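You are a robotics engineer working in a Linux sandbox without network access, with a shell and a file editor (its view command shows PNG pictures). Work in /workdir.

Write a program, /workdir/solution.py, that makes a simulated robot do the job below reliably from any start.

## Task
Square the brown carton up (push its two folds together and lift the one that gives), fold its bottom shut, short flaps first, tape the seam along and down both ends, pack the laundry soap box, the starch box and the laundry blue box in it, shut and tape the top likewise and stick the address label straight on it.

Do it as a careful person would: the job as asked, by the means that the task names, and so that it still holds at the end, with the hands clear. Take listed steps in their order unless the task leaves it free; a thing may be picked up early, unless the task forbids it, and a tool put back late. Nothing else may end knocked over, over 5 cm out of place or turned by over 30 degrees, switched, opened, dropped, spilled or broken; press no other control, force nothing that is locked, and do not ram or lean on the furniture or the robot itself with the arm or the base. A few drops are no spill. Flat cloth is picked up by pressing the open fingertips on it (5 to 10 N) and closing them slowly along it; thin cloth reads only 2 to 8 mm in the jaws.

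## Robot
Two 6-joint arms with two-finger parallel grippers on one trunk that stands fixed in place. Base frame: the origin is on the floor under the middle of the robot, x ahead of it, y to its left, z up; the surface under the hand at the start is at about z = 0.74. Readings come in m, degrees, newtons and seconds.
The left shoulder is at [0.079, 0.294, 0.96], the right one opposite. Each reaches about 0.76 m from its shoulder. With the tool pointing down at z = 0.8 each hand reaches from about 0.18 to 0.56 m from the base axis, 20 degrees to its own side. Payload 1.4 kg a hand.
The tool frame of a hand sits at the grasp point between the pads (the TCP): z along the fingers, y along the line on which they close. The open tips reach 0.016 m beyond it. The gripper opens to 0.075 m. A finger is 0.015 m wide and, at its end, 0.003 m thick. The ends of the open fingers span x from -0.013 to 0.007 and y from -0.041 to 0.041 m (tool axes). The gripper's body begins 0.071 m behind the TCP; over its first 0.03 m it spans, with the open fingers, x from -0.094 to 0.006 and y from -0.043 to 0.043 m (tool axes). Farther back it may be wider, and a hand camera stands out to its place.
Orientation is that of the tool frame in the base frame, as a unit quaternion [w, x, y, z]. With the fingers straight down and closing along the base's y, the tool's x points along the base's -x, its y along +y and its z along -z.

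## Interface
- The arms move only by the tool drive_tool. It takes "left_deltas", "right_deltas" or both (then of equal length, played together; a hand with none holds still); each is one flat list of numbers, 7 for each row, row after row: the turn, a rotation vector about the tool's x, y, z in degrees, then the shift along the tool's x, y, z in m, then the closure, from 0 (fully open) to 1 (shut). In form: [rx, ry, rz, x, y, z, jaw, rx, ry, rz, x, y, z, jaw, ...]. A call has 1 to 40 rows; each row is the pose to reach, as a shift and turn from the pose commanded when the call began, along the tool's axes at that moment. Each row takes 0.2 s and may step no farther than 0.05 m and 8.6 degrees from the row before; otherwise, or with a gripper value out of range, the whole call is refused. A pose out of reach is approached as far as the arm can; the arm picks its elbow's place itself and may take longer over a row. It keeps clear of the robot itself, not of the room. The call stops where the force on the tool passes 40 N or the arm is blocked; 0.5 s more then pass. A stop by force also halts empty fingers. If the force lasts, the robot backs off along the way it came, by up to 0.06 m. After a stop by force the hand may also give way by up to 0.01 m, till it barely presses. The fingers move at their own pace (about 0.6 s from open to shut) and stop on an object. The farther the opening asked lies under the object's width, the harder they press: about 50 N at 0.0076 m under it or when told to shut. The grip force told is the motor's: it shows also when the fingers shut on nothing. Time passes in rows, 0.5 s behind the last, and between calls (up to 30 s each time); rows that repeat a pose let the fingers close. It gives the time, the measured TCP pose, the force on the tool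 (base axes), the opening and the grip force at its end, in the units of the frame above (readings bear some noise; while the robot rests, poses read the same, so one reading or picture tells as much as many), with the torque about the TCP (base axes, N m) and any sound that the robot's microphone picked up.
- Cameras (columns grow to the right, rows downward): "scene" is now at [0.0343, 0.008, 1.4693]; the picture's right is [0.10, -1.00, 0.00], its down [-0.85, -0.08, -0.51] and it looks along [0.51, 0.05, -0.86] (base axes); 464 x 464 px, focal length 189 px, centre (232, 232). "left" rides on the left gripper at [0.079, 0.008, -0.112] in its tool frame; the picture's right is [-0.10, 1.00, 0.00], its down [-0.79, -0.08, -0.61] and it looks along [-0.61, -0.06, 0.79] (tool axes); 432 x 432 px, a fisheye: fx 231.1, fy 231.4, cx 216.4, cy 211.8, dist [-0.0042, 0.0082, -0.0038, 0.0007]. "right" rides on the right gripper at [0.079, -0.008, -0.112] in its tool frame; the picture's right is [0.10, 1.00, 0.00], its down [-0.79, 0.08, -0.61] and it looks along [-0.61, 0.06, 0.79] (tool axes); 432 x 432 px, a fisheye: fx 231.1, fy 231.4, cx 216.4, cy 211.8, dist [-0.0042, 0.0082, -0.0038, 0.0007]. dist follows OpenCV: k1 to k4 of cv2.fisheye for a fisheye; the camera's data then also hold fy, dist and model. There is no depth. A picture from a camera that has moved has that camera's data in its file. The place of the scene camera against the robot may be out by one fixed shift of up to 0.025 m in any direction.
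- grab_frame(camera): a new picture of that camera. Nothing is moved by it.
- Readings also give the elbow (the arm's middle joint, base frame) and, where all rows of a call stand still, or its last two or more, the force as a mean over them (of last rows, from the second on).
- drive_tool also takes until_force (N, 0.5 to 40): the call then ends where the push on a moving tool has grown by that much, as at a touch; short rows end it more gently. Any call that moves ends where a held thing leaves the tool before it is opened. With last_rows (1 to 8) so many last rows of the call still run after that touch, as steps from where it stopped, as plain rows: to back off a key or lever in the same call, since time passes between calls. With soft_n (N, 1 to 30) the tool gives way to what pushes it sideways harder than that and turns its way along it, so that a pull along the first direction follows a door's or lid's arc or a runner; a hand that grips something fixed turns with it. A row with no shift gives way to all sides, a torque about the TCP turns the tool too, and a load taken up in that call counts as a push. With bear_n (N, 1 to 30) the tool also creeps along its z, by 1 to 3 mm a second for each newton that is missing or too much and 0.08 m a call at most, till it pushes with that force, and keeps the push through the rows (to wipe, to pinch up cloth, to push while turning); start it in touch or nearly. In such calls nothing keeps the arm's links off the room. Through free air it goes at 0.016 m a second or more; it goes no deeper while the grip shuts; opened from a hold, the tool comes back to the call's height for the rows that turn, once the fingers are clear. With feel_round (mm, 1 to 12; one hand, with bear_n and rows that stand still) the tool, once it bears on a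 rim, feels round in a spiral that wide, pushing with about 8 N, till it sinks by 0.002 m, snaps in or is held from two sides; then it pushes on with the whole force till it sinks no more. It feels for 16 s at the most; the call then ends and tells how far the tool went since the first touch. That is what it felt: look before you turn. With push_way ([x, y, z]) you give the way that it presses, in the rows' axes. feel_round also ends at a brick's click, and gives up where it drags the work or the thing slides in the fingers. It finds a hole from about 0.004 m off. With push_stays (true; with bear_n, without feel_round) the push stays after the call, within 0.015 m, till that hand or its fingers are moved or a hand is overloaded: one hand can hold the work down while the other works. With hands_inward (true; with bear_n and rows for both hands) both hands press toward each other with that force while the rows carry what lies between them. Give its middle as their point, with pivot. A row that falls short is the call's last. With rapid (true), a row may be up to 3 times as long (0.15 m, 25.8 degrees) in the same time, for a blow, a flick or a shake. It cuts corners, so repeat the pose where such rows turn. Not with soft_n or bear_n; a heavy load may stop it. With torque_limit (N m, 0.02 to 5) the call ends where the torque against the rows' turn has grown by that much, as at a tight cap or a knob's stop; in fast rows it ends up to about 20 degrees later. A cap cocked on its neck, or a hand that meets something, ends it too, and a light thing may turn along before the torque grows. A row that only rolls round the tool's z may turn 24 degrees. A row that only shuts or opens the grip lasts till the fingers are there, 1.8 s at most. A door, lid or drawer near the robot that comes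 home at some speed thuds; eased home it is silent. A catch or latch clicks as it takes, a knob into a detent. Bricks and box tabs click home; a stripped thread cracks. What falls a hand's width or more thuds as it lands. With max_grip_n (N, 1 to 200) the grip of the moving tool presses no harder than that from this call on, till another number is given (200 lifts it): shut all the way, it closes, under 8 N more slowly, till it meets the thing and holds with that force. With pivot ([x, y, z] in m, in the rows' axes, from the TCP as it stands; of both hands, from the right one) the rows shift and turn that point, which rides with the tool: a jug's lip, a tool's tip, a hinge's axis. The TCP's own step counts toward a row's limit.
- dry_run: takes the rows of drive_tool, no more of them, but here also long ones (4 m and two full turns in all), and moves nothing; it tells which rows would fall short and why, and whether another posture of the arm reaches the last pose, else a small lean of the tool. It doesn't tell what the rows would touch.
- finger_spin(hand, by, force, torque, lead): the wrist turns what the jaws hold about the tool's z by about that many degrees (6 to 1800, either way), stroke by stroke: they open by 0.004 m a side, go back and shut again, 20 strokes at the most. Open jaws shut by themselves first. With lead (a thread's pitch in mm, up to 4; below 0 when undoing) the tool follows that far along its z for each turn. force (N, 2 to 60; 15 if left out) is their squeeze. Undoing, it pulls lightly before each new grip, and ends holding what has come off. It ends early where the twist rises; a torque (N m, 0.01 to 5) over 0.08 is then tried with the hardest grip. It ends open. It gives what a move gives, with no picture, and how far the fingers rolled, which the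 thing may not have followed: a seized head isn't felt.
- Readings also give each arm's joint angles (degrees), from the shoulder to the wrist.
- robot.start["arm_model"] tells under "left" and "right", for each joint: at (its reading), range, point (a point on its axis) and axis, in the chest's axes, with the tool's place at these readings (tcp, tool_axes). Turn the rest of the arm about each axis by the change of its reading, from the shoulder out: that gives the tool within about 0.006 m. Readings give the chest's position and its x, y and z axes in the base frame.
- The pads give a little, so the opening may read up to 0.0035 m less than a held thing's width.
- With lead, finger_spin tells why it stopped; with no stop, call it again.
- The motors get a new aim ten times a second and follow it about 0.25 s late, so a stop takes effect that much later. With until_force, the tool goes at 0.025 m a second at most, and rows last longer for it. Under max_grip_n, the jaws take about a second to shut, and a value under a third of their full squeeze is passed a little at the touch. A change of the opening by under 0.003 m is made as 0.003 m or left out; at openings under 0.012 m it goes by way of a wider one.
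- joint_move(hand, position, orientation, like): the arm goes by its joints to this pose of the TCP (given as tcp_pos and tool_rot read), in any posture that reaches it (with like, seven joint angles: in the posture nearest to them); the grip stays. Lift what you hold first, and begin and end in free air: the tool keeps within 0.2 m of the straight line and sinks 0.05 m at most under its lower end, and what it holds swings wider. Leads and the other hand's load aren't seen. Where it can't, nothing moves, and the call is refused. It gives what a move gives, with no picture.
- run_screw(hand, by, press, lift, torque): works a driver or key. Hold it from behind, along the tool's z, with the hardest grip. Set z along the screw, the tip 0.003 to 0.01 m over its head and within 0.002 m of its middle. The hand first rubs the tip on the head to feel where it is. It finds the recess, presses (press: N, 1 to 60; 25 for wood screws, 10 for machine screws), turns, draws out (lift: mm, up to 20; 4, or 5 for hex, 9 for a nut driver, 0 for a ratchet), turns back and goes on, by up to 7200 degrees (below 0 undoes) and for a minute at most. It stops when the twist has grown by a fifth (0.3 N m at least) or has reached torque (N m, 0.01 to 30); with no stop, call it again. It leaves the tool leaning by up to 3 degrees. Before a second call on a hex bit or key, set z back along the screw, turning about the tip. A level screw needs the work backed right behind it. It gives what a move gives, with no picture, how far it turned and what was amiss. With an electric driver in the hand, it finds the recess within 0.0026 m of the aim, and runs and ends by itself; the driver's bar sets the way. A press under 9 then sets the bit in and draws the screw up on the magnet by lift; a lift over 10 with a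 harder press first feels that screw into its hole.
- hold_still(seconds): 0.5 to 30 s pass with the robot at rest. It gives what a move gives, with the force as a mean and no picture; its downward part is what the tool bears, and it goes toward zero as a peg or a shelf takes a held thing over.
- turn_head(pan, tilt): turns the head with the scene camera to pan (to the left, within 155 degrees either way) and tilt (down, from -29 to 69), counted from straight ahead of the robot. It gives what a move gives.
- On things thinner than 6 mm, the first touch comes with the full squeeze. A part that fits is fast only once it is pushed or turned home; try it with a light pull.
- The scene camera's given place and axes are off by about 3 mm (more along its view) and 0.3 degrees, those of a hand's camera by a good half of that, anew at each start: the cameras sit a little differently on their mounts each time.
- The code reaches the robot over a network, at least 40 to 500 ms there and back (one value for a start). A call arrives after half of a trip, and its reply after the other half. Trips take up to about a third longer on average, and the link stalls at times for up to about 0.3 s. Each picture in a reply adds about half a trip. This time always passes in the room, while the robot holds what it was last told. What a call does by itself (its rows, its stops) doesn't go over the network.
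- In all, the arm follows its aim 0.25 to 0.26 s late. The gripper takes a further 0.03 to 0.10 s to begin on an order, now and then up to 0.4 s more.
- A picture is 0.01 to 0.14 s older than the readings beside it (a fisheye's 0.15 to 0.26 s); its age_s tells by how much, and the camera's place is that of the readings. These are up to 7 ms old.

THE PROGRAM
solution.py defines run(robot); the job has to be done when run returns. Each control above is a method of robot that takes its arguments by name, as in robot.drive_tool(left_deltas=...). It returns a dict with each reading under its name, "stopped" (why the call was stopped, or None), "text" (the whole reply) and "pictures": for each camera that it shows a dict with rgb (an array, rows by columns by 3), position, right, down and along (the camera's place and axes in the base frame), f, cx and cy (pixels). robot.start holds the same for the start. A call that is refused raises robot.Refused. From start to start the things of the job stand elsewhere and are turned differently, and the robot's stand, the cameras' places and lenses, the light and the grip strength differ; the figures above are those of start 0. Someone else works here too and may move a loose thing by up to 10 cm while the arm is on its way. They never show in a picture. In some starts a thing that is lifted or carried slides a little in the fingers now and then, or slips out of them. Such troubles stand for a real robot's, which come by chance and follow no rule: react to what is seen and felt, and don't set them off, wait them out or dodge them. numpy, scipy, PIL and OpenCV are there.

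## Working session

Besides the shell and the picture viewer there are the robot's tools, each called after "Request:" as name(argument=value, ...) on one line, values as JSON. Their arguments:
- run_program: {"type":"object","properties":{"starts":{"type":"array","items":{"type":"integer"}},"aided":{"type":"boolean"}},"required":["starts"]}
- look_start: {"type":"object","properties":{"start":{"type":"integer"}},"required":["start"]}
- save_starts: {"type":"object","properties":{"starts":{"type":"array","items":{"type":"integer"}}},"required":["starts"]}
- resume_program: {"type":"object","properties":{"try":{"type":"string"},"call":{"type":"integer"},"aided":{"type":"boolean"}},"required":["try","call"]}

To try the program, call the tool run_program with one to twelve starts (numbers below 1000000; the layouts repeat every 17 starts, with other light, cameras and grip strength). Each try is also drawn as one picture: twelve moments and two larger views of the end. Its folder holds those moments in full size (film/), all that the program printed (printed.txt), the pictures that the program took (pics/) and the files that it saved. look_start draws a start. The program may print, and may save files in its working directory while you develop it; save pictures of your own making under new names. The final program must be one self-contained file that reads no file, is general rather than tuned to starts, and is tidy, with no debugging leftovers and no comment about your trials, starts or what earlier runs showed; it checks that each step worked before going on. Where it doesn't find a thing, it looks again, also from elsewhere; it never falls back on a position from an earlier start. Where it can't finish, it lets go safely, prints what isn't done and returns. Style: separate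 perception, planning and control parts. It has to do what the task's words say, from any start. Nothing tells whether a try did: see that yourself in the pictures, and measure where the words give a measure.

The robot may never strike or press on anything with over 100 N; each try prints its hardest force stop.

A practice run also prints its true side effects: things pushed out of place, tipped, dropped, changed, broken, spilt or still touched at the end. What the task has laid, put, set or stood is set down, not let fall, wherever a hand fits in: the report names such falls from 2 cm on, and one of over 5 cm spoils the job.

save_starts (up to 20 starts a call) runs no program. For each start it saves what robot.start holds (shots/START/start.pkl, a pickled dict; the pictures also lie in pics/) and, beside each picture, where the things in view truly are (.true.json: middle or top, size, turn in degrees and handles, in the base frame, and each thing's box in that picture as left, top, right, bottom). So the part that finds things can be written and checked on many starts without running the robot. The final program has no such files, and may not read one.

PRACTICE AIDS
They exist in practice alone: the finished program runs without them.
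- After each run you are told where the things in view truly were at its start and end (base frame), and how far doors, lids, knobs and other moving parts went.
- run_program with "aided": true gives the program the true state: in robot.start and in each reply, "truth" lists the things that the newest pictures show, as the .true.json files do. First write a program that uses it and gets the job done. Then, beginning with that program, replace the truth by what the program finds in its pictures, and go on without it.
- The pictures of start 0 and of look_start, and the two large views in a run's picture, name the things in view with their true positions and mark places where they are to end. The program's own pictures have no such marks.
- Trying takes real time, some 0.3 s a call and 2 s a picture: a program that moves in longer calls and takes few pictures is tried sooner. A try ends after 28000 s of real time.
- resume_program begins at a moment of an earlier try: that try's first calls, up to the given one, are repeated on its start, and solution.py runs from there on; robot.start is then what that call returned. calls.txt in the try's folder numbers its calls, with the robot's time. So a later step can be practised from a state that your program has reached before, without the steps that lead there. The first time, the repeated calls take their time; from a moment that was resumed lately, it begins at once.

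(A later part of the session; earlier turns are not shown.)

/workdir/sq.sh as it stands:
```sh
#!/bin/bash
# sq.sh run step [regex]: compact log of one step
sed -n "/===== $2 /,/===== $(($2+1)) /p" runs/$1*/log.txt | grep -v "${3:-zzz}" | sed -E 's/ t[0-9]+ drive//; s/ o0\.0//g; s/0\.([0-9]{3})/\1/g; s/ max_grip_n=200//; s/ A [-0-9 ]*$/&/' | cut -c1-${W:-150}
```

```bash
cd /workdir; ls; wc -l lib/*.py; cat final.py; cat mk.py
```

```text
__pycache__
a1.py
a2.py
a3.py
a4.py
a5.py
a6.py
armerr.pkl
dev.py
e_.py
ed.py
exp
fake.py
final.py
go.sh
lay.py
layouts.py
ld.py
lg.sh
lib
lib.py
lq.sh
mk.py
mk.sh
mont.py
off.py
off1.py
off2.py
off3.py
off4.py
off5.py
old
p1.py
p2.py
pics
rs.sh
runs
sc.sh
shots
solution.py
sq.sh
src
start0
t1.py
t2.py
t3.py
v
why.py
   146 lib/10_geometry.py
   152 lib/20_arm.py
   256 lib/30_things.py
   340 lib/40_perception.py
   173 lib/45_scene.py
   154 lib/50_planning.py
   541 lib/52_moves.py
   118 lib/54_places.py
   168 lib/60_control.py
   749 lib/70_job.py
   105 lib/99_dev.py
  2902 total
#!/usr/bin/env python3
"""final.py: clean build"""
import glob,os,py_compile
os.chdir('/workdir')
s=''.join(open(f).read() for f in sorted(glob.glob('lib/[0-8]*.py')))
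s=''.join(l for l in s.splitlines(True) if '# DEV' not in l)
assert 'SPY' not in s
open('solution.py','w').write(s); py_compile.compile('solution.py',doraise=True); print(len(s.splitlines()),'lines')
#!/usr/bin/env python3
"""mk.py last retry [run:step ...]: dev build"""
import sys,glob,base64,os,py_compile
os.chdir('/workdir'); saved=[]
for a in sys.argv[3:]:
    r,k=a.split(':'); d=glob.glob(f'runs/{r}*')[0]
    _,n,t=[l.split() for l in open(d+'/s/index') if l.split()[0]==k][0]; saved.append((float(t),base64.b64encode(open(f'{d}/s/{k}','rb').read()).decode())); print(d,'call',n)
s=''.join(open(f).read() for f in sorted(glob.glob('lib/[0-8]*.py')))+f'\nFINE,LAST,RETRY,SAVED=[{os.environ.get("FINE","")}],{sys.argv[1]},{sys.argv[2]},{saved!r}\n'+open('lib/99_dev.py').read()+(open(os.environ['EXP']).read() if 'EXP' in os.environ else '')
open('solution.py','w').write(s); py_compile.compile('solution.py',doraise=True)
```

```bash
cd /workdir; W=200 ./sq.sh 094_start25 2 | head -120
```

```text
77 # ===== 2 square the carton up real 192
77 # plan_squaring left c0.0 fore=15 turn=0 lean=38 high_lean=35 right c0.7 fore=30 turn=0 lean=38 high_lean=35 (0s)
77 # plan_squaring left c0.0 fore=15 turn=0 lean=38 high_lean=35 right c0.7 fore=30 turn=0 lean=38 high_lean=35 (0s)
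78 L11 L[400 -042 797 F 0 -0 0] 
79 look left carton 97/0.92 [-5 -6 -0] starch 22/0.32 [-9 -4 0] A 2 0 0 0 0 0 0 0 0
80 R15 R[529 -419 806 F -3 2 0] 
80 # resync right [ 0.   1.2 -2.   1.1  0.4 -0.4]
81 t135 joint hand=right position=[5286, -4194, 8061] like=[-26.65159412750701, 68.79101386737459, 0.0, 44.97551535454269, 68.33799451174428, 42.84145709503006, -38.083542698237174] orientation=[19989
82 R2 R[530 -421 805 F -4 3 1] 
83 look right carton 104/0.86 [-8 -5 -0] A 2 0 0 0 0 0 0 0 0
84 L4 R4 L[397 -047 765 F 0 0 2] R[526 -420 772 F -5 4 1] T0,0,0,0
85 look left carton 92/0.92 [-6 -6 -0] starch 20/0.48 [-9 -4 -0] A 2 0 0 0 0 0 0 0 0
86 look right carton 94/0.92 [-6 -5 -0] A 2 0 0 0 0 0 0 0 0
87 L2 R2 L[397 -049 757 F 0 0 1] R[530 -418 760 F -3 2 1] 
88 L11 until_force=8 L[397 -048 753 F -1 1 0]  !! stopped in row 8 (left hand): the force on the tool changed by as much as was asked; the commanded pose now lies on the row's line, as far along as th
89 R11 until_force=8 R[531 -418 756 F 0 -1 2]  !! stopped in row 11 (right hand): the force on the tool changed by as much as was asked; the commanded pose now lies on the row's line, as far along as 
90 L2 R2 L[397 -048 757 F -0 -0 -1] R[531 -416 760 F 0 1 -1] 
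91 L2 R2 L[401 -056 760 F -1 2 1] R[528 -411 764 F 5 -3 -2] 
92 L2 R2 L[400 -055 755 F -2 2 2] R[532 -412 766 F -5 3 1] 
93 R2 R[529 -412 763 F 2 0 1] 
94 L5 R5 L[399 -057 753 F -2 6 6] R[523 -399 762 F 2 -4 -0] @437 -161 742 y-70 t0
94 # push (2, 4, 002, 0.7) [ 3. -1. -1.] [ 8.  0. -2.]
95 L6 R6 L[399 -060 754 F -7 16 6] R[523 -395 766 F 6 -15 -0] @438 -161 744 y-70 t1
95 # push (5, 15.0, 002, 0.7) [-0.  1. -2.] [11. -3. -0.]
96 L4 R4 L[400 -060 755 F -11 20 8] R[521 -394 776 F 9 -18 0] @437 -162 746 y-70 t3
96 # push (10, 18.0, 002, 0.7) [-1.  1. -2.] [11. -5. -2.]
97 L10 R10 L[398 -054 756 F -4 10 -2] R[520 -373 852 F 7 -14 2] @435 -152 768 y-69 t15
97 # push (45, 8.5, 002, 0.7) [ 7.  2. -2.] [-10.  -6.   4.]
98 L13 R13 L[400 -055 752 F -1 3 3] R[524 -402 765 F 4 -2 -1] @438 -161 742 y-70 t0
98 # push (2, 0, 006) [ 4. -1.  0.] [ 5.  3. -2.]
99 L2 R2 L[399 -051 762 F 0 -1 -1] R[528 -414 772 F -4 4 1] 
100 L2 R2 L[397 -047 762 F 2 -2 -2] R[530 -418 773 F -5 3 1] 
101 look left carton 89/0.91 [-5 -5 -0] starch 22/0.56 [-9 -4 -0] A 2 0 0 0 0 0 0 0 0
102 look right carton 95/0.91 [-6 -6 -0] A 2 0 0 0 0 0 0 0 0
103 L2 R2 L[398 -039 759 F 0 -2 -0] R[524 -413 759 F 4 -2 -2] 
104 R2 R[527 -414 762 F -4 2 0] 
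105 R2 R[524 -411 759 F 4 -2 -0] 
106 L12 until_force=8 L[399 -040 752 F -1 1 0]  !! stopped in row 10 (left hand): the force on the tool changed by as much as was asked; the commanded pose now lies on the row's line, as far along as 
107 R11 until_force=8 R[524 -410 756 F 1 -1 1]  !! stopped in row 11 (right hand): the force on the tool changed by as much as was asked; the commanded pose now lies on the row's line, as far along as
108 L2 R2 L[399 -040 757 F 1 0 -2] R[525 -413 759 F -1 1 -2] 
109 L2 R2 L[402 -047 759 F -2 2 2] R[522 -407 763 F 3 -2 -1] 
110 L2 L[403 -046 755 F -1 2 2] 
111 L2 L[402 -047 756 F 0 -0 0] 
112 L4 R4 L[400 -047 752 F -1 5 7] R[516 -393 765 F -3 0 1] @435 -153 742 y-70 t0
112 # push (2, 4, 001, 2) [ 4. -2. -1.] [10.  3. -2.]
113 L7 R7 L[401 -051 754 F -9 18 7] R[515 -389 768 F 9 -17 -1] sq4 @435 -154 742 y-70 t0
113 # push (5, 17.25, 001, 2) [-0.  0. -2.] [13. -0. -1.]
114 L4 R4 L[401 -051 754 F -8 19 9] R[513 -386 779 F 5 -17 0] sq8
114 # push (10, 20.7, 001, 2) [-0. -0. -2.] [15. -2. -2.]
115 L11 R11 L[402 -051 762 F -3 11 -3] R[502 -351 857 F 5 -10 4] sq47 @436 -154 745 y-70 t2
115 # push (45, 9.774999999999999, 001, 2) [-0.  8. -1.] [11.  0. -1.]
116 L11 R11 L[403 -052 760 F -2 2 0] R[463 -253 900 F 4 -3 3] sq98 @436 -160 746 y-71 t3
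116 # push (90, 5) [-2.  5. -0.] [16.  0. -4.]
117 R3 R[462 -251 897 F 1 -1 9] sq100
118 L7 L[390 -014 793 F 2 -2 -1] sq98 @436 -160 742 y-71 t0
119 L19 L[141 528 999 F 1 -0 -2] 
120 R13 R[434 -162 861 F -1 -3 10] sq135 @439 -150 742 y-70 t0
121 R18 R[495 -329 927 F -3 2 -0] sq80 @439 -152 742 y-70 t0
122 look scene carton 73/0.84 [-6 -5 -0] blue 14/0.03 [-67 -70 -0] A 81 0 0 0 0 0 0 0 0
122 # ===== 3 stand the carton bottom up real 311
```

```bash
cd /workdir; grep -n "!!" runs/094_start25/log.txt | grep -v "as much as was asked" | cut -c1-400; cat runs/094_start25/printed.txt | tail -20; cat lib/70_job.py
```

```text
27:23 t34 drive L18 until_force=8 L[0.499 0.103 0.801 F -1 2 1 o47.6]  !! stopped in row 4 (left hand): the force on the tool passed its limit at 43 N (the readings are from after the stop); the commanded pose is now the measured one
246:205 t380 drive R5 R[0.486 -0.229 1.076 F 4 -4 -2 o21.8] T0,1,0,0 !! heard: rip
252:209 t384 drive R3 R[0.485 -0.226 1.085 F 2 -6 -7 o21.8] @0.365 -0.175 0.859 y-56 t90 !! heard: rip
255:211 t386 drive R4 R[0.487 -0.224 1.102 F -1 -4 -6 o21.8] @0.365 -0.175 0.859 y-55 t90 !! heard: rip
270:221 t396 drive R5 R[0.470 -0.197 1.129 F 1 -1 4 o21.8]  !! heard: rip
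276:225 t400 drive R6 R[0.440 -0.154 1.125 F 2 -1 6 o21.8]  !! heard: rip
279:227 t403 drive R6 R[0.419 -0.120 1.123 F 2 -1 7 o21.8]  !! heard: rip
286:232 t414 drive R7 R[0.392 -0.080 1.118 F -0 0 8 o21.8] T0,1,0,1 !! heard: rip
289:234 t416 drive R7 R[0.370 -0.045 1.111 F 1 -1 6 o21.8]  !! heard: rip
292:236 t419 drive R7 R[0.348 -0.013 1.102 F 0 -2 5 o21.8] @0.364 -0.175 0.859 y-55 t90 !! heard: rip
295:238 t422 drive R6 R[0.330 0.018 1.091 F -0 -4 5 o21.8] @0.364 -0.176 0.859 y-55 t90 !! heard: rip
298:240 t424 drive R5 R[0.318 0.045 1.084 F -0 -3 4 o21.8]  !! heard: rip
301:242 t426 drive R3 R[0.310 0.059 1.079 F -0 -3 1 o21.8]  !! heard: rip
316:252 t435 drive R3 R[0.283 0.086 1.038 F -3 4 -2 o21.8]  !! heard: rip
319:254 t437 drive R3 R[0.284 0.082 1.026 F -4 5 -2 o21.8]  !! heard: rip
322:256 t439 drive R3 R[0.285 0.079 1.014 F -5 5 -2 o21.8]  !! heard: rip
331:262 t444 drive R4 R[0.305 0.051 1.021 F -4 8 -4 o21.8]  !! heard: snap
614:493 t941 drive R5 R[0.481 -0.199 1.008 F 5 -3 -5 o21.8] @0.477 -0.071 0.790 y-55 t90 !! heard: rip
620:497 t945 drive R3 R[0.478 -0.194 1.020 F 5 -6 -6 o21.8]  !! heard: rip
623:499 t947 drive R4 R[0.478 -0.195 1.035 F 4 -4 -5 o21.8] @0.476 -0.071 0.790 y-56 t90 !! heard: rip
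638:509 t957 drive R5 R[0.461 -0.167 1.061 F -1 -1 2 o21.8]  !! heard: rip
641:511 t959 drive R6 R[0.447 -0.149 1.059 F 2 -1 5 o21.8]  !! heard: rip
644:513 t961 drive R6 R[0.429 -0.123 1.057 F 2 -0 6 o21.8]  !! heard: rip
647:515 t964 drive R6 R[0.407 -0.094 1.055 F 2 0 8 o21.8]  !! heard: rip
654:520 t975 drive R8 R[0.378 -0.054 1.050 F 1 -1 8 o21.8]  !! heard: rip
657:522 t978 drive R7 R[0.355 -0.021 1.043 F 0 -2 6 o21.8]  !! heard: rip
660:524 t980 drive R7 R[0.333 0.012 1.034 F 0 -3 6 o21.8]  !! heard: rip
663:526 t983 drive R6 R[0.316 0.042 1.025 F 0 -4 4 o21.8]  !! heard: rip
666:528 t985 drive R5 R[0.304 0.064 1.017 F -1 -4 2 o21.8]  !! heard: rip
669:530 t987 drive R4 R[0.294 0.080 1.012 F 0 -3 2 o21.8]  !! heard: rip
687:542 t997 drive R3 R[0.272 0.111 0.953 F -3 1 -2 o21.8]  !! heard: rip
690:544 t998 drive R3 R[0.273 0.108 0.942 F -3 4 -3 o21.8]  !! heard: rip
693:546 t1000 drive R3 R[0.276 0.105 0.930 F -4 4 -3 o21.8]  !! heard: snap, rip
697:550 t1017 drive R40 R[0.394 -0.607 0.854 F -2 4 -4 o21.8]  !! heard: snap
Mishap: a move was stopped in row 4 (left hand): the force on the tool passed its limit at 43 N (the readings are from after the stop); the commanded pose is now the measured one
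Mishap: the laundry blue box is not where it should be
The label covers 104% of its size on the carton and is 0.0 degrees off straight.
done 20


# ============================================================================
# The job
# ============================================================================

HEAD_POSES = ((-10, 50), (-40, 52), (25, 52), (-10, 66))
SQUARE_ENOUGH = 70   # from here on the folded flaps pull it square
FOLD_FORCE = ((2.5, 7), (3.5, 11), (5, 15), (7, 18), (10, 18), (15, 16), (21, 12.5), (30, 9), (45, 8.5))   # the carton's angle and the push
BOX_GRIP, LOOSENING = 25, (36, 27, 20, 14, 10)
TRIES = 5

# The way of the gun's roller in the seam's frame: x, z, the gun's lean, and the push along x and z
TAPE_ON = ((0.135, -0.04, 12, 0, 0), (0.128, -0.04, 11, 0, 0), (0.116, -0.04, 10, -4, 0), (0.116, -0.04, 10, -7, 0), (0.116, -0.026, 10, -7, 0),
           (0.116, -0.012, 10, -6, 0), (0.116, 0, 10, -3, 0), (0.114, 0.018, 11, -1, 0), (0.102, 0.018, 12, 0, 0), (0.09, 0.016, 13, 0, 0),
           (0.085, 0.012, 13, 0, -5), (0.07, 0.012, 15, 0, -8), (0.05, 0.012, 17, 0, -10), (0.025, 0.012, 19, 0, -10))
TAPE_ALONG = ((0, 0.012, 25, 0, -10), (-0.025, 0.012, 30, 0, -10), (-0.048, 0.012, 35, 0, -10), (-0.066, 0.012, 40, 0, -9), (-0.08, 0.012, 44, 0, -7),
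              (-0.09, 0.012, 47, 0, -5), (-0.098, 0.012, 50, 0, -3), (-0.106, 0.013, 53, 0, -1), (-0.114, 0.013, 54, 0, -1),
              (-0.123, 0.013, 54, 0, -1), (-0.132, 0.013, 54, 0, -1))
TAPE_DOWN = ((-0.119, 0.008, 56, 0, 0), (-0.121, 0, 57, 0, 0), (-0.119, -0.008, 57, 1, 0), (-0.116, -0.01, 57, 4, 0), (-0.116, -0.025, 56, 5, 0),
             (-0.116, -0.04, 55, 5, 0), (-0.116, -0.055, 53, 5, 0))
TAPE_CUT = ((-0.116, -0.06, 48, 5, 0), (-0.117, -0.06, 42, 5, 0), (-0.12, -0.06, 36, 6, 0), (-0.123, -0.06, 30, 6, 0), (-0.126, -0.063, 24, 6, 0),
            (-0.128, -0.068, 18, 6, 0))
OVER_EDGE = -0.111   # from here on the roller can go down the near end


class Job:
    def __init__(self, robot):
        self.scene = Scene(robot.start)
        self.hands = Hands(robot, self.scene)
        self.gun_rest = self.work_pose = self.labelling = None

    # ---- Looking ----

    def park(self, *arms):
        for arm in sorted(arms, key=lambda arm: -arm.side * arm.pose.p[1]):
            pose = Pose((0.12, 0.52 * arm.side, 1.0), pointing(60 * arm.side, 0))
            if arm.pose.gap(pose)[0] > 0.04:
                self.hands.travel(arm, pose)

    def close_view(self, arms, target, azimuth, elevation, distance):
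        """A view of a point through the camera of one of the arms, and that arm."""
        choice = plan_view(self.scene, arms, target, azimuth, elevation, distance)
        self.park(*(other for other in self.scene.arms if other is not choice.arm))
        self.hands.travel(choice.arm, choice.plan, 0)
        return self.hands.picture(choice.arm), choice.arm

    def look_inside(self):
        scene = self.scene
        scene.note_contents(*self.close_view(scene.arms, scene.carton.pose.p, yaw_of(seam_of(scene.carton, TOP).x) + 180, 82, 0.3))

    def survey(self, wanted, fallen=False, spared=()):
        """Finds things afresh with the arms out of the way; for those that are not seen the head turns and the hands go to look.

        Things that can be `spared` for now may stay out of sight.
        """
        scene, hands = self.scene, self.hands
        self.park(*scene.arms)
        for pan, tilt in HEAD_POSES:
            hands.call("turn_head", pan=pan, tilt=tilt)
            wanted = scene.discover(hands.picture(), None, wanted, fallen)
            if not wanted:
                break
        hands.call("turn_head", pan=HEAD_POSES[0][0], tilt=HEAD_POSES[0][1])
        wanted = [thing for thing in wanted if thing not in (scene.leaflet, *spared)]
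        if wanted and scene.carton.found and scene.carton.upper_end() == TOP:
            self.look_inside()
            wanted = [thing for thing in wanted if thing not in scene.boxes or not thing.packed]
        for y in (0.1, -0.2, 0.4, -0.5):
            if wanted:
                wanted = scene.discover(*self.close_view(scene.arms, vec(0.45, y, TABLE_Z), 180, 75, 0.42), wanted, fallen)
        if wanted:
            raise Failed("can't find the " + " and the ".join(thing.name for thing in wanted), wanted[0])

    def sight(self, thing, arm=None, doubt=0.005, least=0.45):
        """Looks at a thing through an arm's camera or the scene camera, and makes sure that it is where it should be."""
        for scale in (1, 2.5):
            self.scene.belief.loosen(thing, scale * (0.7 * GRIPPED if thing.holder else RESTING * doubt))
            count, share = self.hands.look(arm)[thing]
            if count >= 10 and share >= least:
                return
        raise Failed(f"the {thing.name} is not where it should be", thing)

    # ---- Mishaps ----

    def get_clear(self, arm, leaving):
        """Draws a hand back and up till `leaving` finds a way."""
        for away in (arm.pose.backed(0.04), arm.pose.backed(0.04).shifted(0.06 * Z), arm.pose.backed(0.04).shifted(0.12 * Z)):
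            try:
                return leaving()
            except Failed as failure:
                if failure.thing:
                    raise
                self.hands.move(arm, away, until_force=20)
        return leaving()

    def let_go(self, arm):
        """Puts down what a hand still holds, and takes the hand away."""
        scene, hands = self.scene, self.hands
        for thing in scene.held_by(arm):
            if arm.opening > 0.012:
                self.get_clear(arm, partial(hands.travel, arm, thing.rest.shifted(0.06 * Z) * thing.local.inv()))
                self.lower(thing, thing.rest, 0.02)
            else:
                scene.put(thing, thing.rest, 0.01)
                thing.found = False
        if hands.jaw[arm] < arm.opening - 0.001:
            hands.grip(arm, arm.opening + 0.015)
            hands.move(arm, arm.pose.backed(0.055), until_force=20)
        if scene.carton.found and Room(scene.carton.hull()).gap(arm.body()[:TIPS]) < 0.02:
            with suppress(Failed):
                hands.move(arm, arm.pose.shifted(0.07 * Z), until_force=20)
        self.get_clear(arm, partial(self.park, arm))

    def recover(self, doubted):
        """Frees the hands and makes out how things now lie, above all the one in doubt."""
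        scene = self.scene
        self.hands.wait(1)
        for arm in scene.arms:
            if np.abs(self.hands.give[arm]).max() > 6:
                self.hands.relax(arm)
        for arm in sorted(scene.arms, key=lambda arm: len(scene.held_by(arm))):
            self.let_go(arm)
        for thing in scene.things():
            scene.belief.loosen(thing, RESTING * 0.003)
        seen = self.hands.look()
        loose = [thing for thing in scene.marks if thing is not scene.leaflet and not (thing in scene.boxes and thing.packed)]
        scene.guesses = {thing: [] for thing in loose if thing is doubted}
        strays = [thing for thing in loose if not thing.found or (seen[thing][1] < 0.5 and (seen[thing][0] > 15 or thing is doubted))]
        spared = [box for box in scene.boxes if box is not doubted] + [scene.gun] * (len(scene.carton.taped) == 2)
        if strays:
            self.survey(strays, fallen=True, spared=spared)
        for thing in [thing for thing in scene.guesses if thing.found]:
            count, share = scene.reconsider(*self.close_view(scene.arms, thing.pose.p, 180, 60, 0.34 if thing is scene.carton else 0.24), thing)
            thing.found = count >= 10 and share >= 0.4
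            if not (thing.found or thing in spared):
                raise Failed(f"can't make out how the {thing.name} lies", thing)
        if scene.gun.found and scene.gun.way != scene.gun.UPRIGHT:
            (self.turn_gun_over if scene.gun.way == scene.gun.OVERTURNED else self.tip_gun_over)()
        self.park(*scene.arms)

    def attempt(self, step):
        mishap = None
        for arm in self.scene.arms:
            arm.barred.clear()
        for _ in range(TRIES):
            try:
                if mishap:
                    self.recover(mishap.thing or self.scene.carton)
                return step()
            except Failed as failure:
                print(f"Mishap: {failure}")
                SPY.say('MISHAP', failure)  # DEV
                mishap = failure
        raise mishap

    # ---- Taking and putting ----

    def take(self, arm, thing, grip, width, force):
        hands = self.hands
        hands.travel(arm, (thing.pose * grip).backed(0.07), min(width + 0.03, FULL_OPENING))
        self.sight(thing, arm, 0.012)
        hands.move(arm, (thing.pose * grip).backed(0.035), speed=0.12)
        self.sight(thing, arm)
        hands.settle({arm: (thing.pose * grip).backed(0.03)}, 0.003)
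        hands.move(arm, thing.pose * grip)
        hands.settle({arm: thing.pose * grip}, 0.003)
        hands.grip(arm, 0, force)
        if abs(arm.opening - width) > 0.005:
            raise Failed(f"the hand has not got hold of the {thing.name}", thing)
        self.scene.hold(thing, arm)
        hands.move(arm, arm.pose.shifted(0.06 * Z))
        self.sight(thing, arm)

    def lower(self, thing, pose, clearance):
        """Sets a held thing down at `pose` from above, and lets go of it."""
        arm, hands = thing.holder, self.hands
        grip = thing.local.inv()
        hands.move(arm, pose.shifted(0.012 * Z) * grip)
        hands.settle({arm: pose.shifted(0.012 * Z) * grip}, 0.003)
        hands.touch(arm, pose.shifted(-0.008 * Z) * grip)
        self.scene.put(thing, pose, 0.005)
        hands.grip(arm, arm.opening + clearance)
        hands.move(arm, (pose * grip).backed(0.07), speed=0.12)

    def set_down(self, thing, pose):
        arm = thing.holder
        self.hands.travel(arm, pose.shifted(0.05 * Z) * thing.local.inv())
        self.sight(thing, arm)
        self.lower(thing, pose, 0.025)
        self.sight(thing, arm)

    def feel_table(self, poses, level):
        """Sets shut fingertips on the table below {arm: pose}; returns how far over `level` each seems to stand there."""
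        def height(pose):
            return pose(TIP_CORNERS)[:, 2].min() - level

        poses = {arm: pose.shifted(-height(pose) * Z) for arm, pose in poses.items()}
        self.hands.settle({arm: pose.shifted(0.005 * Z) for arm, pose in poses.items()}, 0.002)
        for arm, pose in poses.items():
            self.hands.touch(arm, pose.shifted(-0.007 * Z))
        heights = {arm: np.clip(height(arm.pose), -0.004, 0.004) for arm in poses}
        self.hands.follow({arm: [pose.shifted((heights[arm] + 0.006) * Z)] for arm, pose in poses.items()})
        return heights

    def pinch_flap(self, arm):
        if self.hands.jaw[arm] > 0:
            self.hands.grip(arm, 0)
        if not 0.0012 < arm.opening < 0.008:
            raise Failed("the hand has not got hold of the flap")

    def take_flap(self, arm, pinching):
        """Pinches a flap of the standing carton in the pose that `pinching` gives from what is then known."""
        hands = self.hands
        hands.travel(arm, pinching().backed(0.05), 0.04)
        self.sight(self.scene.carton, arm, 0.01)
        hands.settle({arm: pinching().backed(0.035)}, 0.003)
        hands.move(arm, pinching())
        hands.settle({arm: pinching()}, 0.002)
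        self.pinch_flap(arm)

    def move_gun(self, goals):
        gun = self.scene.gun
        if not gun.found:
            raise Failed("the tape gun is out of sight", gun)
        choice = plan_gun_move(self.scene, goals)
        grip, goal = choice.plan
        self.take(choice.arm, gun, grip, HANDLE.size[1], FULL_GRIP)
        self.set_down(gun, goal)

    def tip_gun_over(self):
        scene, hands, gun = self.scene, self.hands, self.scene.gun
        choice = plan_gun_tipping(scene)
        arm, (high, start, goal) = choice.arm, choice.plan
        self.park(*(other for other in scene.arms if other is not arm))
< truncated lines 274-496 >
..."last"]
        self.bend_flap(at, end, first, np.linspace(max(start, HALF_SHUT), last, 4)[1:], 4)
        for wall in SHORT_WALLS:
            scene.expect(carton.slot(end, wall), 88, 3)
        hands.travel(right, pressing.plan(last, 0.035)[0], 0)
        self.sight(carton, right)
        hands.settle({right: pressing.plan(last, 0.015)[0]}, 0.003)
        hands.move(right, pressed(last), speed=0.05)
        hands.follow({left: [Stop(at(last), 0.012)], right: [pressed(last + 4)]}, speed=0.02)
        SPY.say('pressed at', np.round(1000 * (carton.pose * carton.hinge(end, first)).inv()(right.pose(TIP + 0.007 * X))), round(1000 * PRESS_ARM * sin(last + 4)))  # DEV
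        if (carton.pose * carton.hinge(end, first)).inv()(right.pose(TIP))[1] < 0.022:
            raise Failed("the finger has slid off the first long flap")
        hands.move(left, at(last).backed(0.05))
        hands.move(right, pressed((last + 89) / 2), pressed(89), speed=0.05)
        scene.expect(carton.slot(end, first), 88, 3)
        at = second_pinch.plan
        self.take_flap(left, lambda: at(carton.angle(end, second)))
        start = carton.angle(end, second)
        self.bend_flap(at, end, second, [*np.linspace(start, second_pinch.values["last"], 6)[1:], 60, HALF_SHUT], 2)
        hands.move(right, *(pressing.plan(angle, up)[0] for angle, up in ((75, 0), (55, 0.003), (HALF_SHUT, 0.04))))
        way = [carton.pose.toward(self.work_pose, t) * carton.pose.inv() * at(HALF_SHUT) for t in (0.25, 0.5, 0.75, 1)]
        hands.move(left, *way, spin=20)
        hands.grip(left, 0.02)
        hands.move(left, way[-1].backed(0.05), speed=0.12)
        scene.put(carton, self.work_pose, 0.006)
        for wall, angle in ((first, 51), (second, 34)):
            scene.expect(carton.slot(end, wall), angle, 7)
        self.sight(carton, left, least=0.6)
        if not within_span(carton, end):
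            raise Failed("the long flaps have not stayed folded")

    def press_seam(self, end):
        scene, hands, carton = self.scene, self.hands, self.scene.carton
        left, at = scene.left, plan_pincer(scene, end).plan
        hands.travel(left, at(0, 0.042)[0], FULL_OPENING)
        self.sight(carton, left, 0.01)
        hands.settle({left: at(0, 0.028)[0]}, 0.002)
        hands.move(left, *(Stop(*at(progress)) for progress in np.linspace(0, 1, 7)), speed=0.04)
        if abs(seam_of(carton, end).inv()(left.pose(TIP))[1]) > 0.011:
            raise Failed("a finger has slid off a long flap")
        for wall in range(4):
            scene.expect(carton.slot(end, wall), 90, 2)
        scene.reshape(90, 1)
        self.sight(carton, None, 0.003, 0.35)

    def roll(self, end, way, fix, last_x=-math.inf):
        """Takes the gun's roller along a way, at most till it has passed `last_x`; tells whether the tape has been cut.

        `fix` is the shift that keeps the roller on that way where it doesn't press.
        """
        scene, hands, gun = self.scene, self.hands, self.scene.gun
        for x, z, lean, *push in way:
            seam, force = seam_of(scene.carton, end), vec(push[0], 0, push[1])
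            pose = gun_at(seam, x, z, lean).shifted(seam.R @ fix)
            with suppress(Failed):
                hands.move(scene.right, Stop(pose * gun.local.inv(), loads=[(seam.R @ force, pose(ROLLER))]), speed=0.04, spin=20)
            if scene.right.opening < 0.012:
                raise Failed("the tape gun has slipped out of the hand", gun)
            if "snap" in hands.heard:
                return True
            scene.belief.loosen(gun, 0.15 * GRIPPED)
            hands.look(scene.right)
            error = vec(x, 0, z) - seam_of(scene.carton, end).inv()(gun.pose(ROLLER))
            free = (np.abs(force) < 2.5) | (X * error * force > 0)
            fix[:] = np.clip(fix + 0.6 * error * free, -0.02, 0.02)
            SPY.roller((x, z, lean), scene, end, fix)  # DEV
            if x - error[0] < last_x:
                break
        return False

    def hold_down(self, end):
        """The left hand goes from the seam to beside it."""
        hands, left = self.hands, self.scene.left
        hands.move(left, left.pose.shifted(0.03 * Z), left.pose.shifted(0.03 * Z).backed(0.04))
        anchor = plan_anchor(self.scene, end).plan
        hands.travel(left, anchor.shifted(0.03 * Z), 0)
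        hands.move(left, anchor, Stop(anchor, loads=[(-14 * Z, anchor(TIP))]), speed=0.04)

    def lay_tape(self, end):
        scene, hands, carton, gun = self.scene, self.hands, self.scene.carton, self.scene.gun
        left, right = scene.arms
        if min(carton.angle(end, wall) for wall in LONG_WALLS) < 55:
            self.centre(end)
        if not within_span(carton, end):
            self.fold_long(end)
        if min(carton.angle(end, wall) for wall in LONG_WALLS) < 55 and plan_anchor(scene, end).cost > 22:
            self.centre(end, (0.015, 2))
        if right.margin(gun.pose * TAPING_GRIP, (gun.pose * TAPING_GRIP).backed(0.07)) < 2:
            self.ready_gun()
        self.take(right, gun, TAPING_GRIP, HANDLE.size[1], FULL_GRIP)
        self.press_seam(end)
        hands.travel(right, gun_at(seam_of(carton, end), *GUN_KEYS[0]).shifted(0.02 * seam_of(carton, end).x) * gun.local.inv())
        self.sight(gun, right)
        fix = np.zeros(3)
        self.roll(end, TAPE_ON, fix)
        try:
            self.hold_down(end)
        except Failed:
            self.let_go(left)
        cut = self.roll(end, TAPE_ALONG, fix, OVER_EDGE)
        fix[::2] = -0.003, max(fix[2], 0.005)
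        if not (cut or self.roll(end, TAPE_DOWN + TAPE_CUT, fix)):
            raise Failed("the tape has not been cut")
        carton.taped.add(end)
        away = gun.pose.shifted(-0.03 * seam_of(carton, end).x)
        hands.move(right, away * gun.local.inv())
        hands.move(left, left.pose.shifted(0.018 * Z))
        self.park(left)
        self.set_down(gun, self.gun_rest)

    def tape(self, end):
        scene, carton = self.scene, self.scene.carton
        if end not in carton.taped:
            self.lay_tape(end)
        for wall in LONG_WALLS:
            scene.expect(carton.slot(end, wall), 87, 10)
        self.sight(carton, None, 0.01)
        if min(carton.angle(end, wall) for wall in LONG_WALLS) < 75:
            carton.taped.remove(end)
            raise Failed("the tape doesn't hold the flaps")
        for wall in range(4):
            scene.expect(carton.slot(end, wall), 90, 0.3)
        for arm in scene.arms:
            seam = seam_of(carton, end)
            view, _ = self.close_view([arm], seam(vec(-arm.side * LENGTH / 2, 0, -0.02)), yaw_of(-arm.side * seam.x), 35, 0.2)
            scene.absorb(view, arm)
            if taped_share(view, seam_of(carton, end), -arm.side) < 0.5:
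                carton.taped.remove(end)
                raise Failed("the tape doesn't go down an end")
        self.park(*scene.arms)

    def lay_over(self):
        """Lays the carton with its taped bottom up on a side."""
        scene, hands, carton = self.scene, self.hands, self.scene.carton
        if carton.upper_end() != BOTTOM:
            return
        way, choices = plan_squeeze(scene)
        at = {choice.arm: choice.plan for choice in choices}
        for arm in scene.arms:
            hands.travel(arm, at[arm](0, 0.03), 0)
            self.sight(carton, arm, 0.008)
        way[0], last = carton.pose, len(way) - 1
        hands.settle({arm: at[arm](0, 0.012) for arm in at}, 0.002)

        def held(arm, index):
            tip = at[arm](index)(TIP)
            return Stop(at[arm](index), loads=[(9 * unit(at[arm](index, -0.01)(TIP) - tip) + 0.4 * Z, tip)])

        hands.follow({arm: [at[arm](0), held(arm, 0)] for arm in at}, speed=0.04)
        hands.follow({arm: [held(arm, index) for index in range(1, last + 1)] for arm in at}, speed=0.06, spin=20)
        hands.follow({arm: [at[arm](last), at[arm](last, 0.03)] for arm in at}, speed=0.05)
        scene.put(carton, way[last], 0.012)
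        self.park(*scene.arms)
        self.sight(carton)

    def carry(self, box, choice):
        self.park(*(other for other in self.scene.arms if other is not choice.arm))
        self.take(choice.arm, box, choice.plan.grip, choice.plan.width, BOX_GRIP)
        self.set_down(box, choice.plan.goal())

    def pack(self, box):
        scene, hands, carton = self.scene, self.hands, self.scene.carton
        if box.packed:
            return
        if not box.found:
            raise Failed(f"the {box.name} is out of sight", box)
        self.centre(TOP)
        for worst in (plan_packing(scene, box, None).cost + 10, 35):
            if plan_packing(scene, box, box.pose).cost > worst:
                self.carry(box, plan_handing_on(scene, box))
        arm, carry = scene.right, need(plan_packing(scene, box, box.pose), f"pack the {box.name}").plan

        def at(t):
            return carry.above().toward(carry.goal(), t) * grip

        self.park(scene.left)
        self.take(arm, box, carry.grip, carry.width, BOX_GRIP)
        hands.travel(arm, carry.above() * box.local.inv())
        self.sight(carton, arm, 0.01)
        grip = box.local.inv()
        hands.move(arm, at(0.25), at(0.5), speed=0.1)
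        self.sight(box, arm)
        grip = box.local.inv()
        hands.settle({arm: at(0.5)}, 0.002)
        hands.move(arm, at(0.75), at(1), speed=0.06)
        hands.grip(arm, arm.opening + 0.008)
        scene.put(box, Pose((*box.pose.p[:2], TABLE_Z + 2 * CARD + box.height), rot(Z, yaw_of(box.pose.x))), 0.005)
        hands.move(arm, *map(at, (0.75, 0.5, 0.25, 0)), speed=0.12)
        box.found = False
        scene.note_contents(hands.picture(arm), arm)
        if not box.packed:
            raise Failed(f"the {box.name} is not in the carton", box)

    def peel_label(self):
        scene, hands, feeder, left = self.scene, self.hands, self.scene.feeder, self.scene.left
        self.labelling = plan_label(scene).plan

        def taking(*shift):
            return feeder.pose * LABEL.pose * Pose(shift) * self.labelling.grip

        self.park(scene.right)
        hands.travel(left, taking(0, -0.04, 0), 0.026)
        self.sight(feeder, left, 0.012)
        hands.settle({left: taking(0, -0.025, 0)}, 0.002)
        self.sight(feeder, left, 0.002)
        hands.move(left, taking(0, 0, 0), speed=0.04)
        hands.settle({left: taking(0, 0, 0)}, 0.0015)
        hands.grip(left, 0)
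        hands.move(left, *(taking(0, y, z) for y, z in ((-0.005, 0.01), (-0.02, 0.03), (-0.05, 0.06), (-0.03, 0.14))), speed=0.03)
        view = hands.picture(left)
        scene.absorb(view, left)
        if white_patch(view, feeder.pose * LABEL.pose, LABEL.size)[0] > LABEL_AREA / 2:
            raise Failed("the label has stayed on the feeder", feeder)
        scene.empty_feeder()

    def label_place(self):
        return seam_of(self.scene.carton, TOP) * self.labelling.place

    def lay_label(self):
        """The label clings to the left hand, so the right one holds it down while that lets go."""
        scene, hands = self.scene, self.hands
        left, right = scene.arms

        def laying(*shift):
            return self.label_place() * Pose(shift, rot(Z, -self.labelling.twist)) * self.labelling.grip

        hands.travel(left, laying(0, 0.008, 0.08))
        self.sight(scene.carton, left, 0.008)
        hands.settle({left: laying(0, 0.008, 0.07)}, 0.0015)
        hands.move(left, *(laying(0, y, z) for y, z in ((0.007, 0.045), (0.003, 0.025), (0, 0.01), (0, 0))), speed=0.03)
        press = plan_label_press(scene, self.label_place(), left.body()).plan
        hands.travel(right, press.shifted(0.03 * Z), 0)
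        hands.move(right, press, Stop(press, loads=[(-7 * Z, press(TIP))]), speed=0.04)
        hands.move(left, Stop(laying(0, 0, 0.004), 0.014), speed=0.01)
        hands.move(left, laying(0, -0.03, 0.004), laying(0, -0.05, 0.05), speed=0.04)
        hands.move(right, press.shifted(0.02 * Z))
        self.park(left)

    def press_label(self):
        scene, hands, right = self.scene, self.hands, self.scene.right
        press = plan_label_press(scene, self.label_place(), scene.left.body()).plan
        hands.travel(right, press.shifted(0.02 * Z), 0)
        dabs = []
        for x, y in ((0, 0), (-0.022, -0.04), (0.022, -0.04), (0.022, 0.04), (-0.022, 0.04)):
            dab = tip_on(self.label_place()(vec(x, y, 0)), press.R)
            dabs += [dab.shifted(0.02 * Z), Stop(dab, loads=[(-6 * Z, dab(TIP))]), dab.shifted(0.02 * Z)]
        hands.move(right, *dabs)
        view, _ = self.close_view([right], self.label_place().p, 200, 80, 0.26)
        scene.absorb(view, right)
        area, skew = white_patch(view, seam_of(scene.carton, TOP), (LENGTH, WIDTH))
        print(f"The label covers {area / LABEL_AREA:.0%} of its size on the carton and is {abs(skew):.1f} degrees off straight.")
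        if area < 0.8 * LABEL_AREA or abs(skew) > 8:
            raise Failed("the label doesn't lie flat and straight on the carton")

    def put_gun_back(self):
        if self.scene.gun.home:
            self.move_gun([(0, self.scene.gun.home)])
        self.park(*self.scene.arms)

    def steps(self):
        def shutting(end, name):
            return [*((f"fold a short flap of the {name}", partial(self.fold_short, end, wall)) for wall in SHORT_WALLS),
                    (f"fold the long flaps of the {name}", partial(self.fold_long, end)), (f"tape the {name}", partial(self.tape, end))]

        return [("find the things", self.find_things), ("make room for the work", self.make_room), ("square the carton up", self.square),
                ("stand the carton bottom up", partial(self.stand_up, BOTTOM)), *shutting(BOTTOM, "bottom"),
                ("lay the carton over", self.lay_over), ("stand the carton top up", partial(self.stand_up, TOP)),
                *((f"pack the {box.name}", partial(self.pack, box)) for box in self.scene.boxes), *shutting(TOP, "top"),
                ("take the label", self.peel_label), ("stick the label on", self.lay_label), ("press the label down", self.press_label),
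                ("put the tape gun back", self.put_gun_back)]

    def give_up(self):
        """Lets go of everything, puts the tape gun back if that can be done, and takes the hands away."""
        for action in (*(partial(self.let_go, arm) for arm in self.scene.arms), partial(self.attempt, self.put_gun_back)):
            try:
                action()
            except Exception as failure:
                print(f"While clearing up: {failure}")


def run(robot):
    job = Job(robot)
    steps = job.steps()
    for index, (name, step) in enumerate(steps):
        try:
            job.attempt(step)
        except Exception as failure:
            print(f"Could not {name}: {failure}.")
            job.give_up()
            print("Not done: " + "; ".join(name for name, _ in steps[index:]) + ".")
            return
    print("The carton is packed, taped and labelled.")
```

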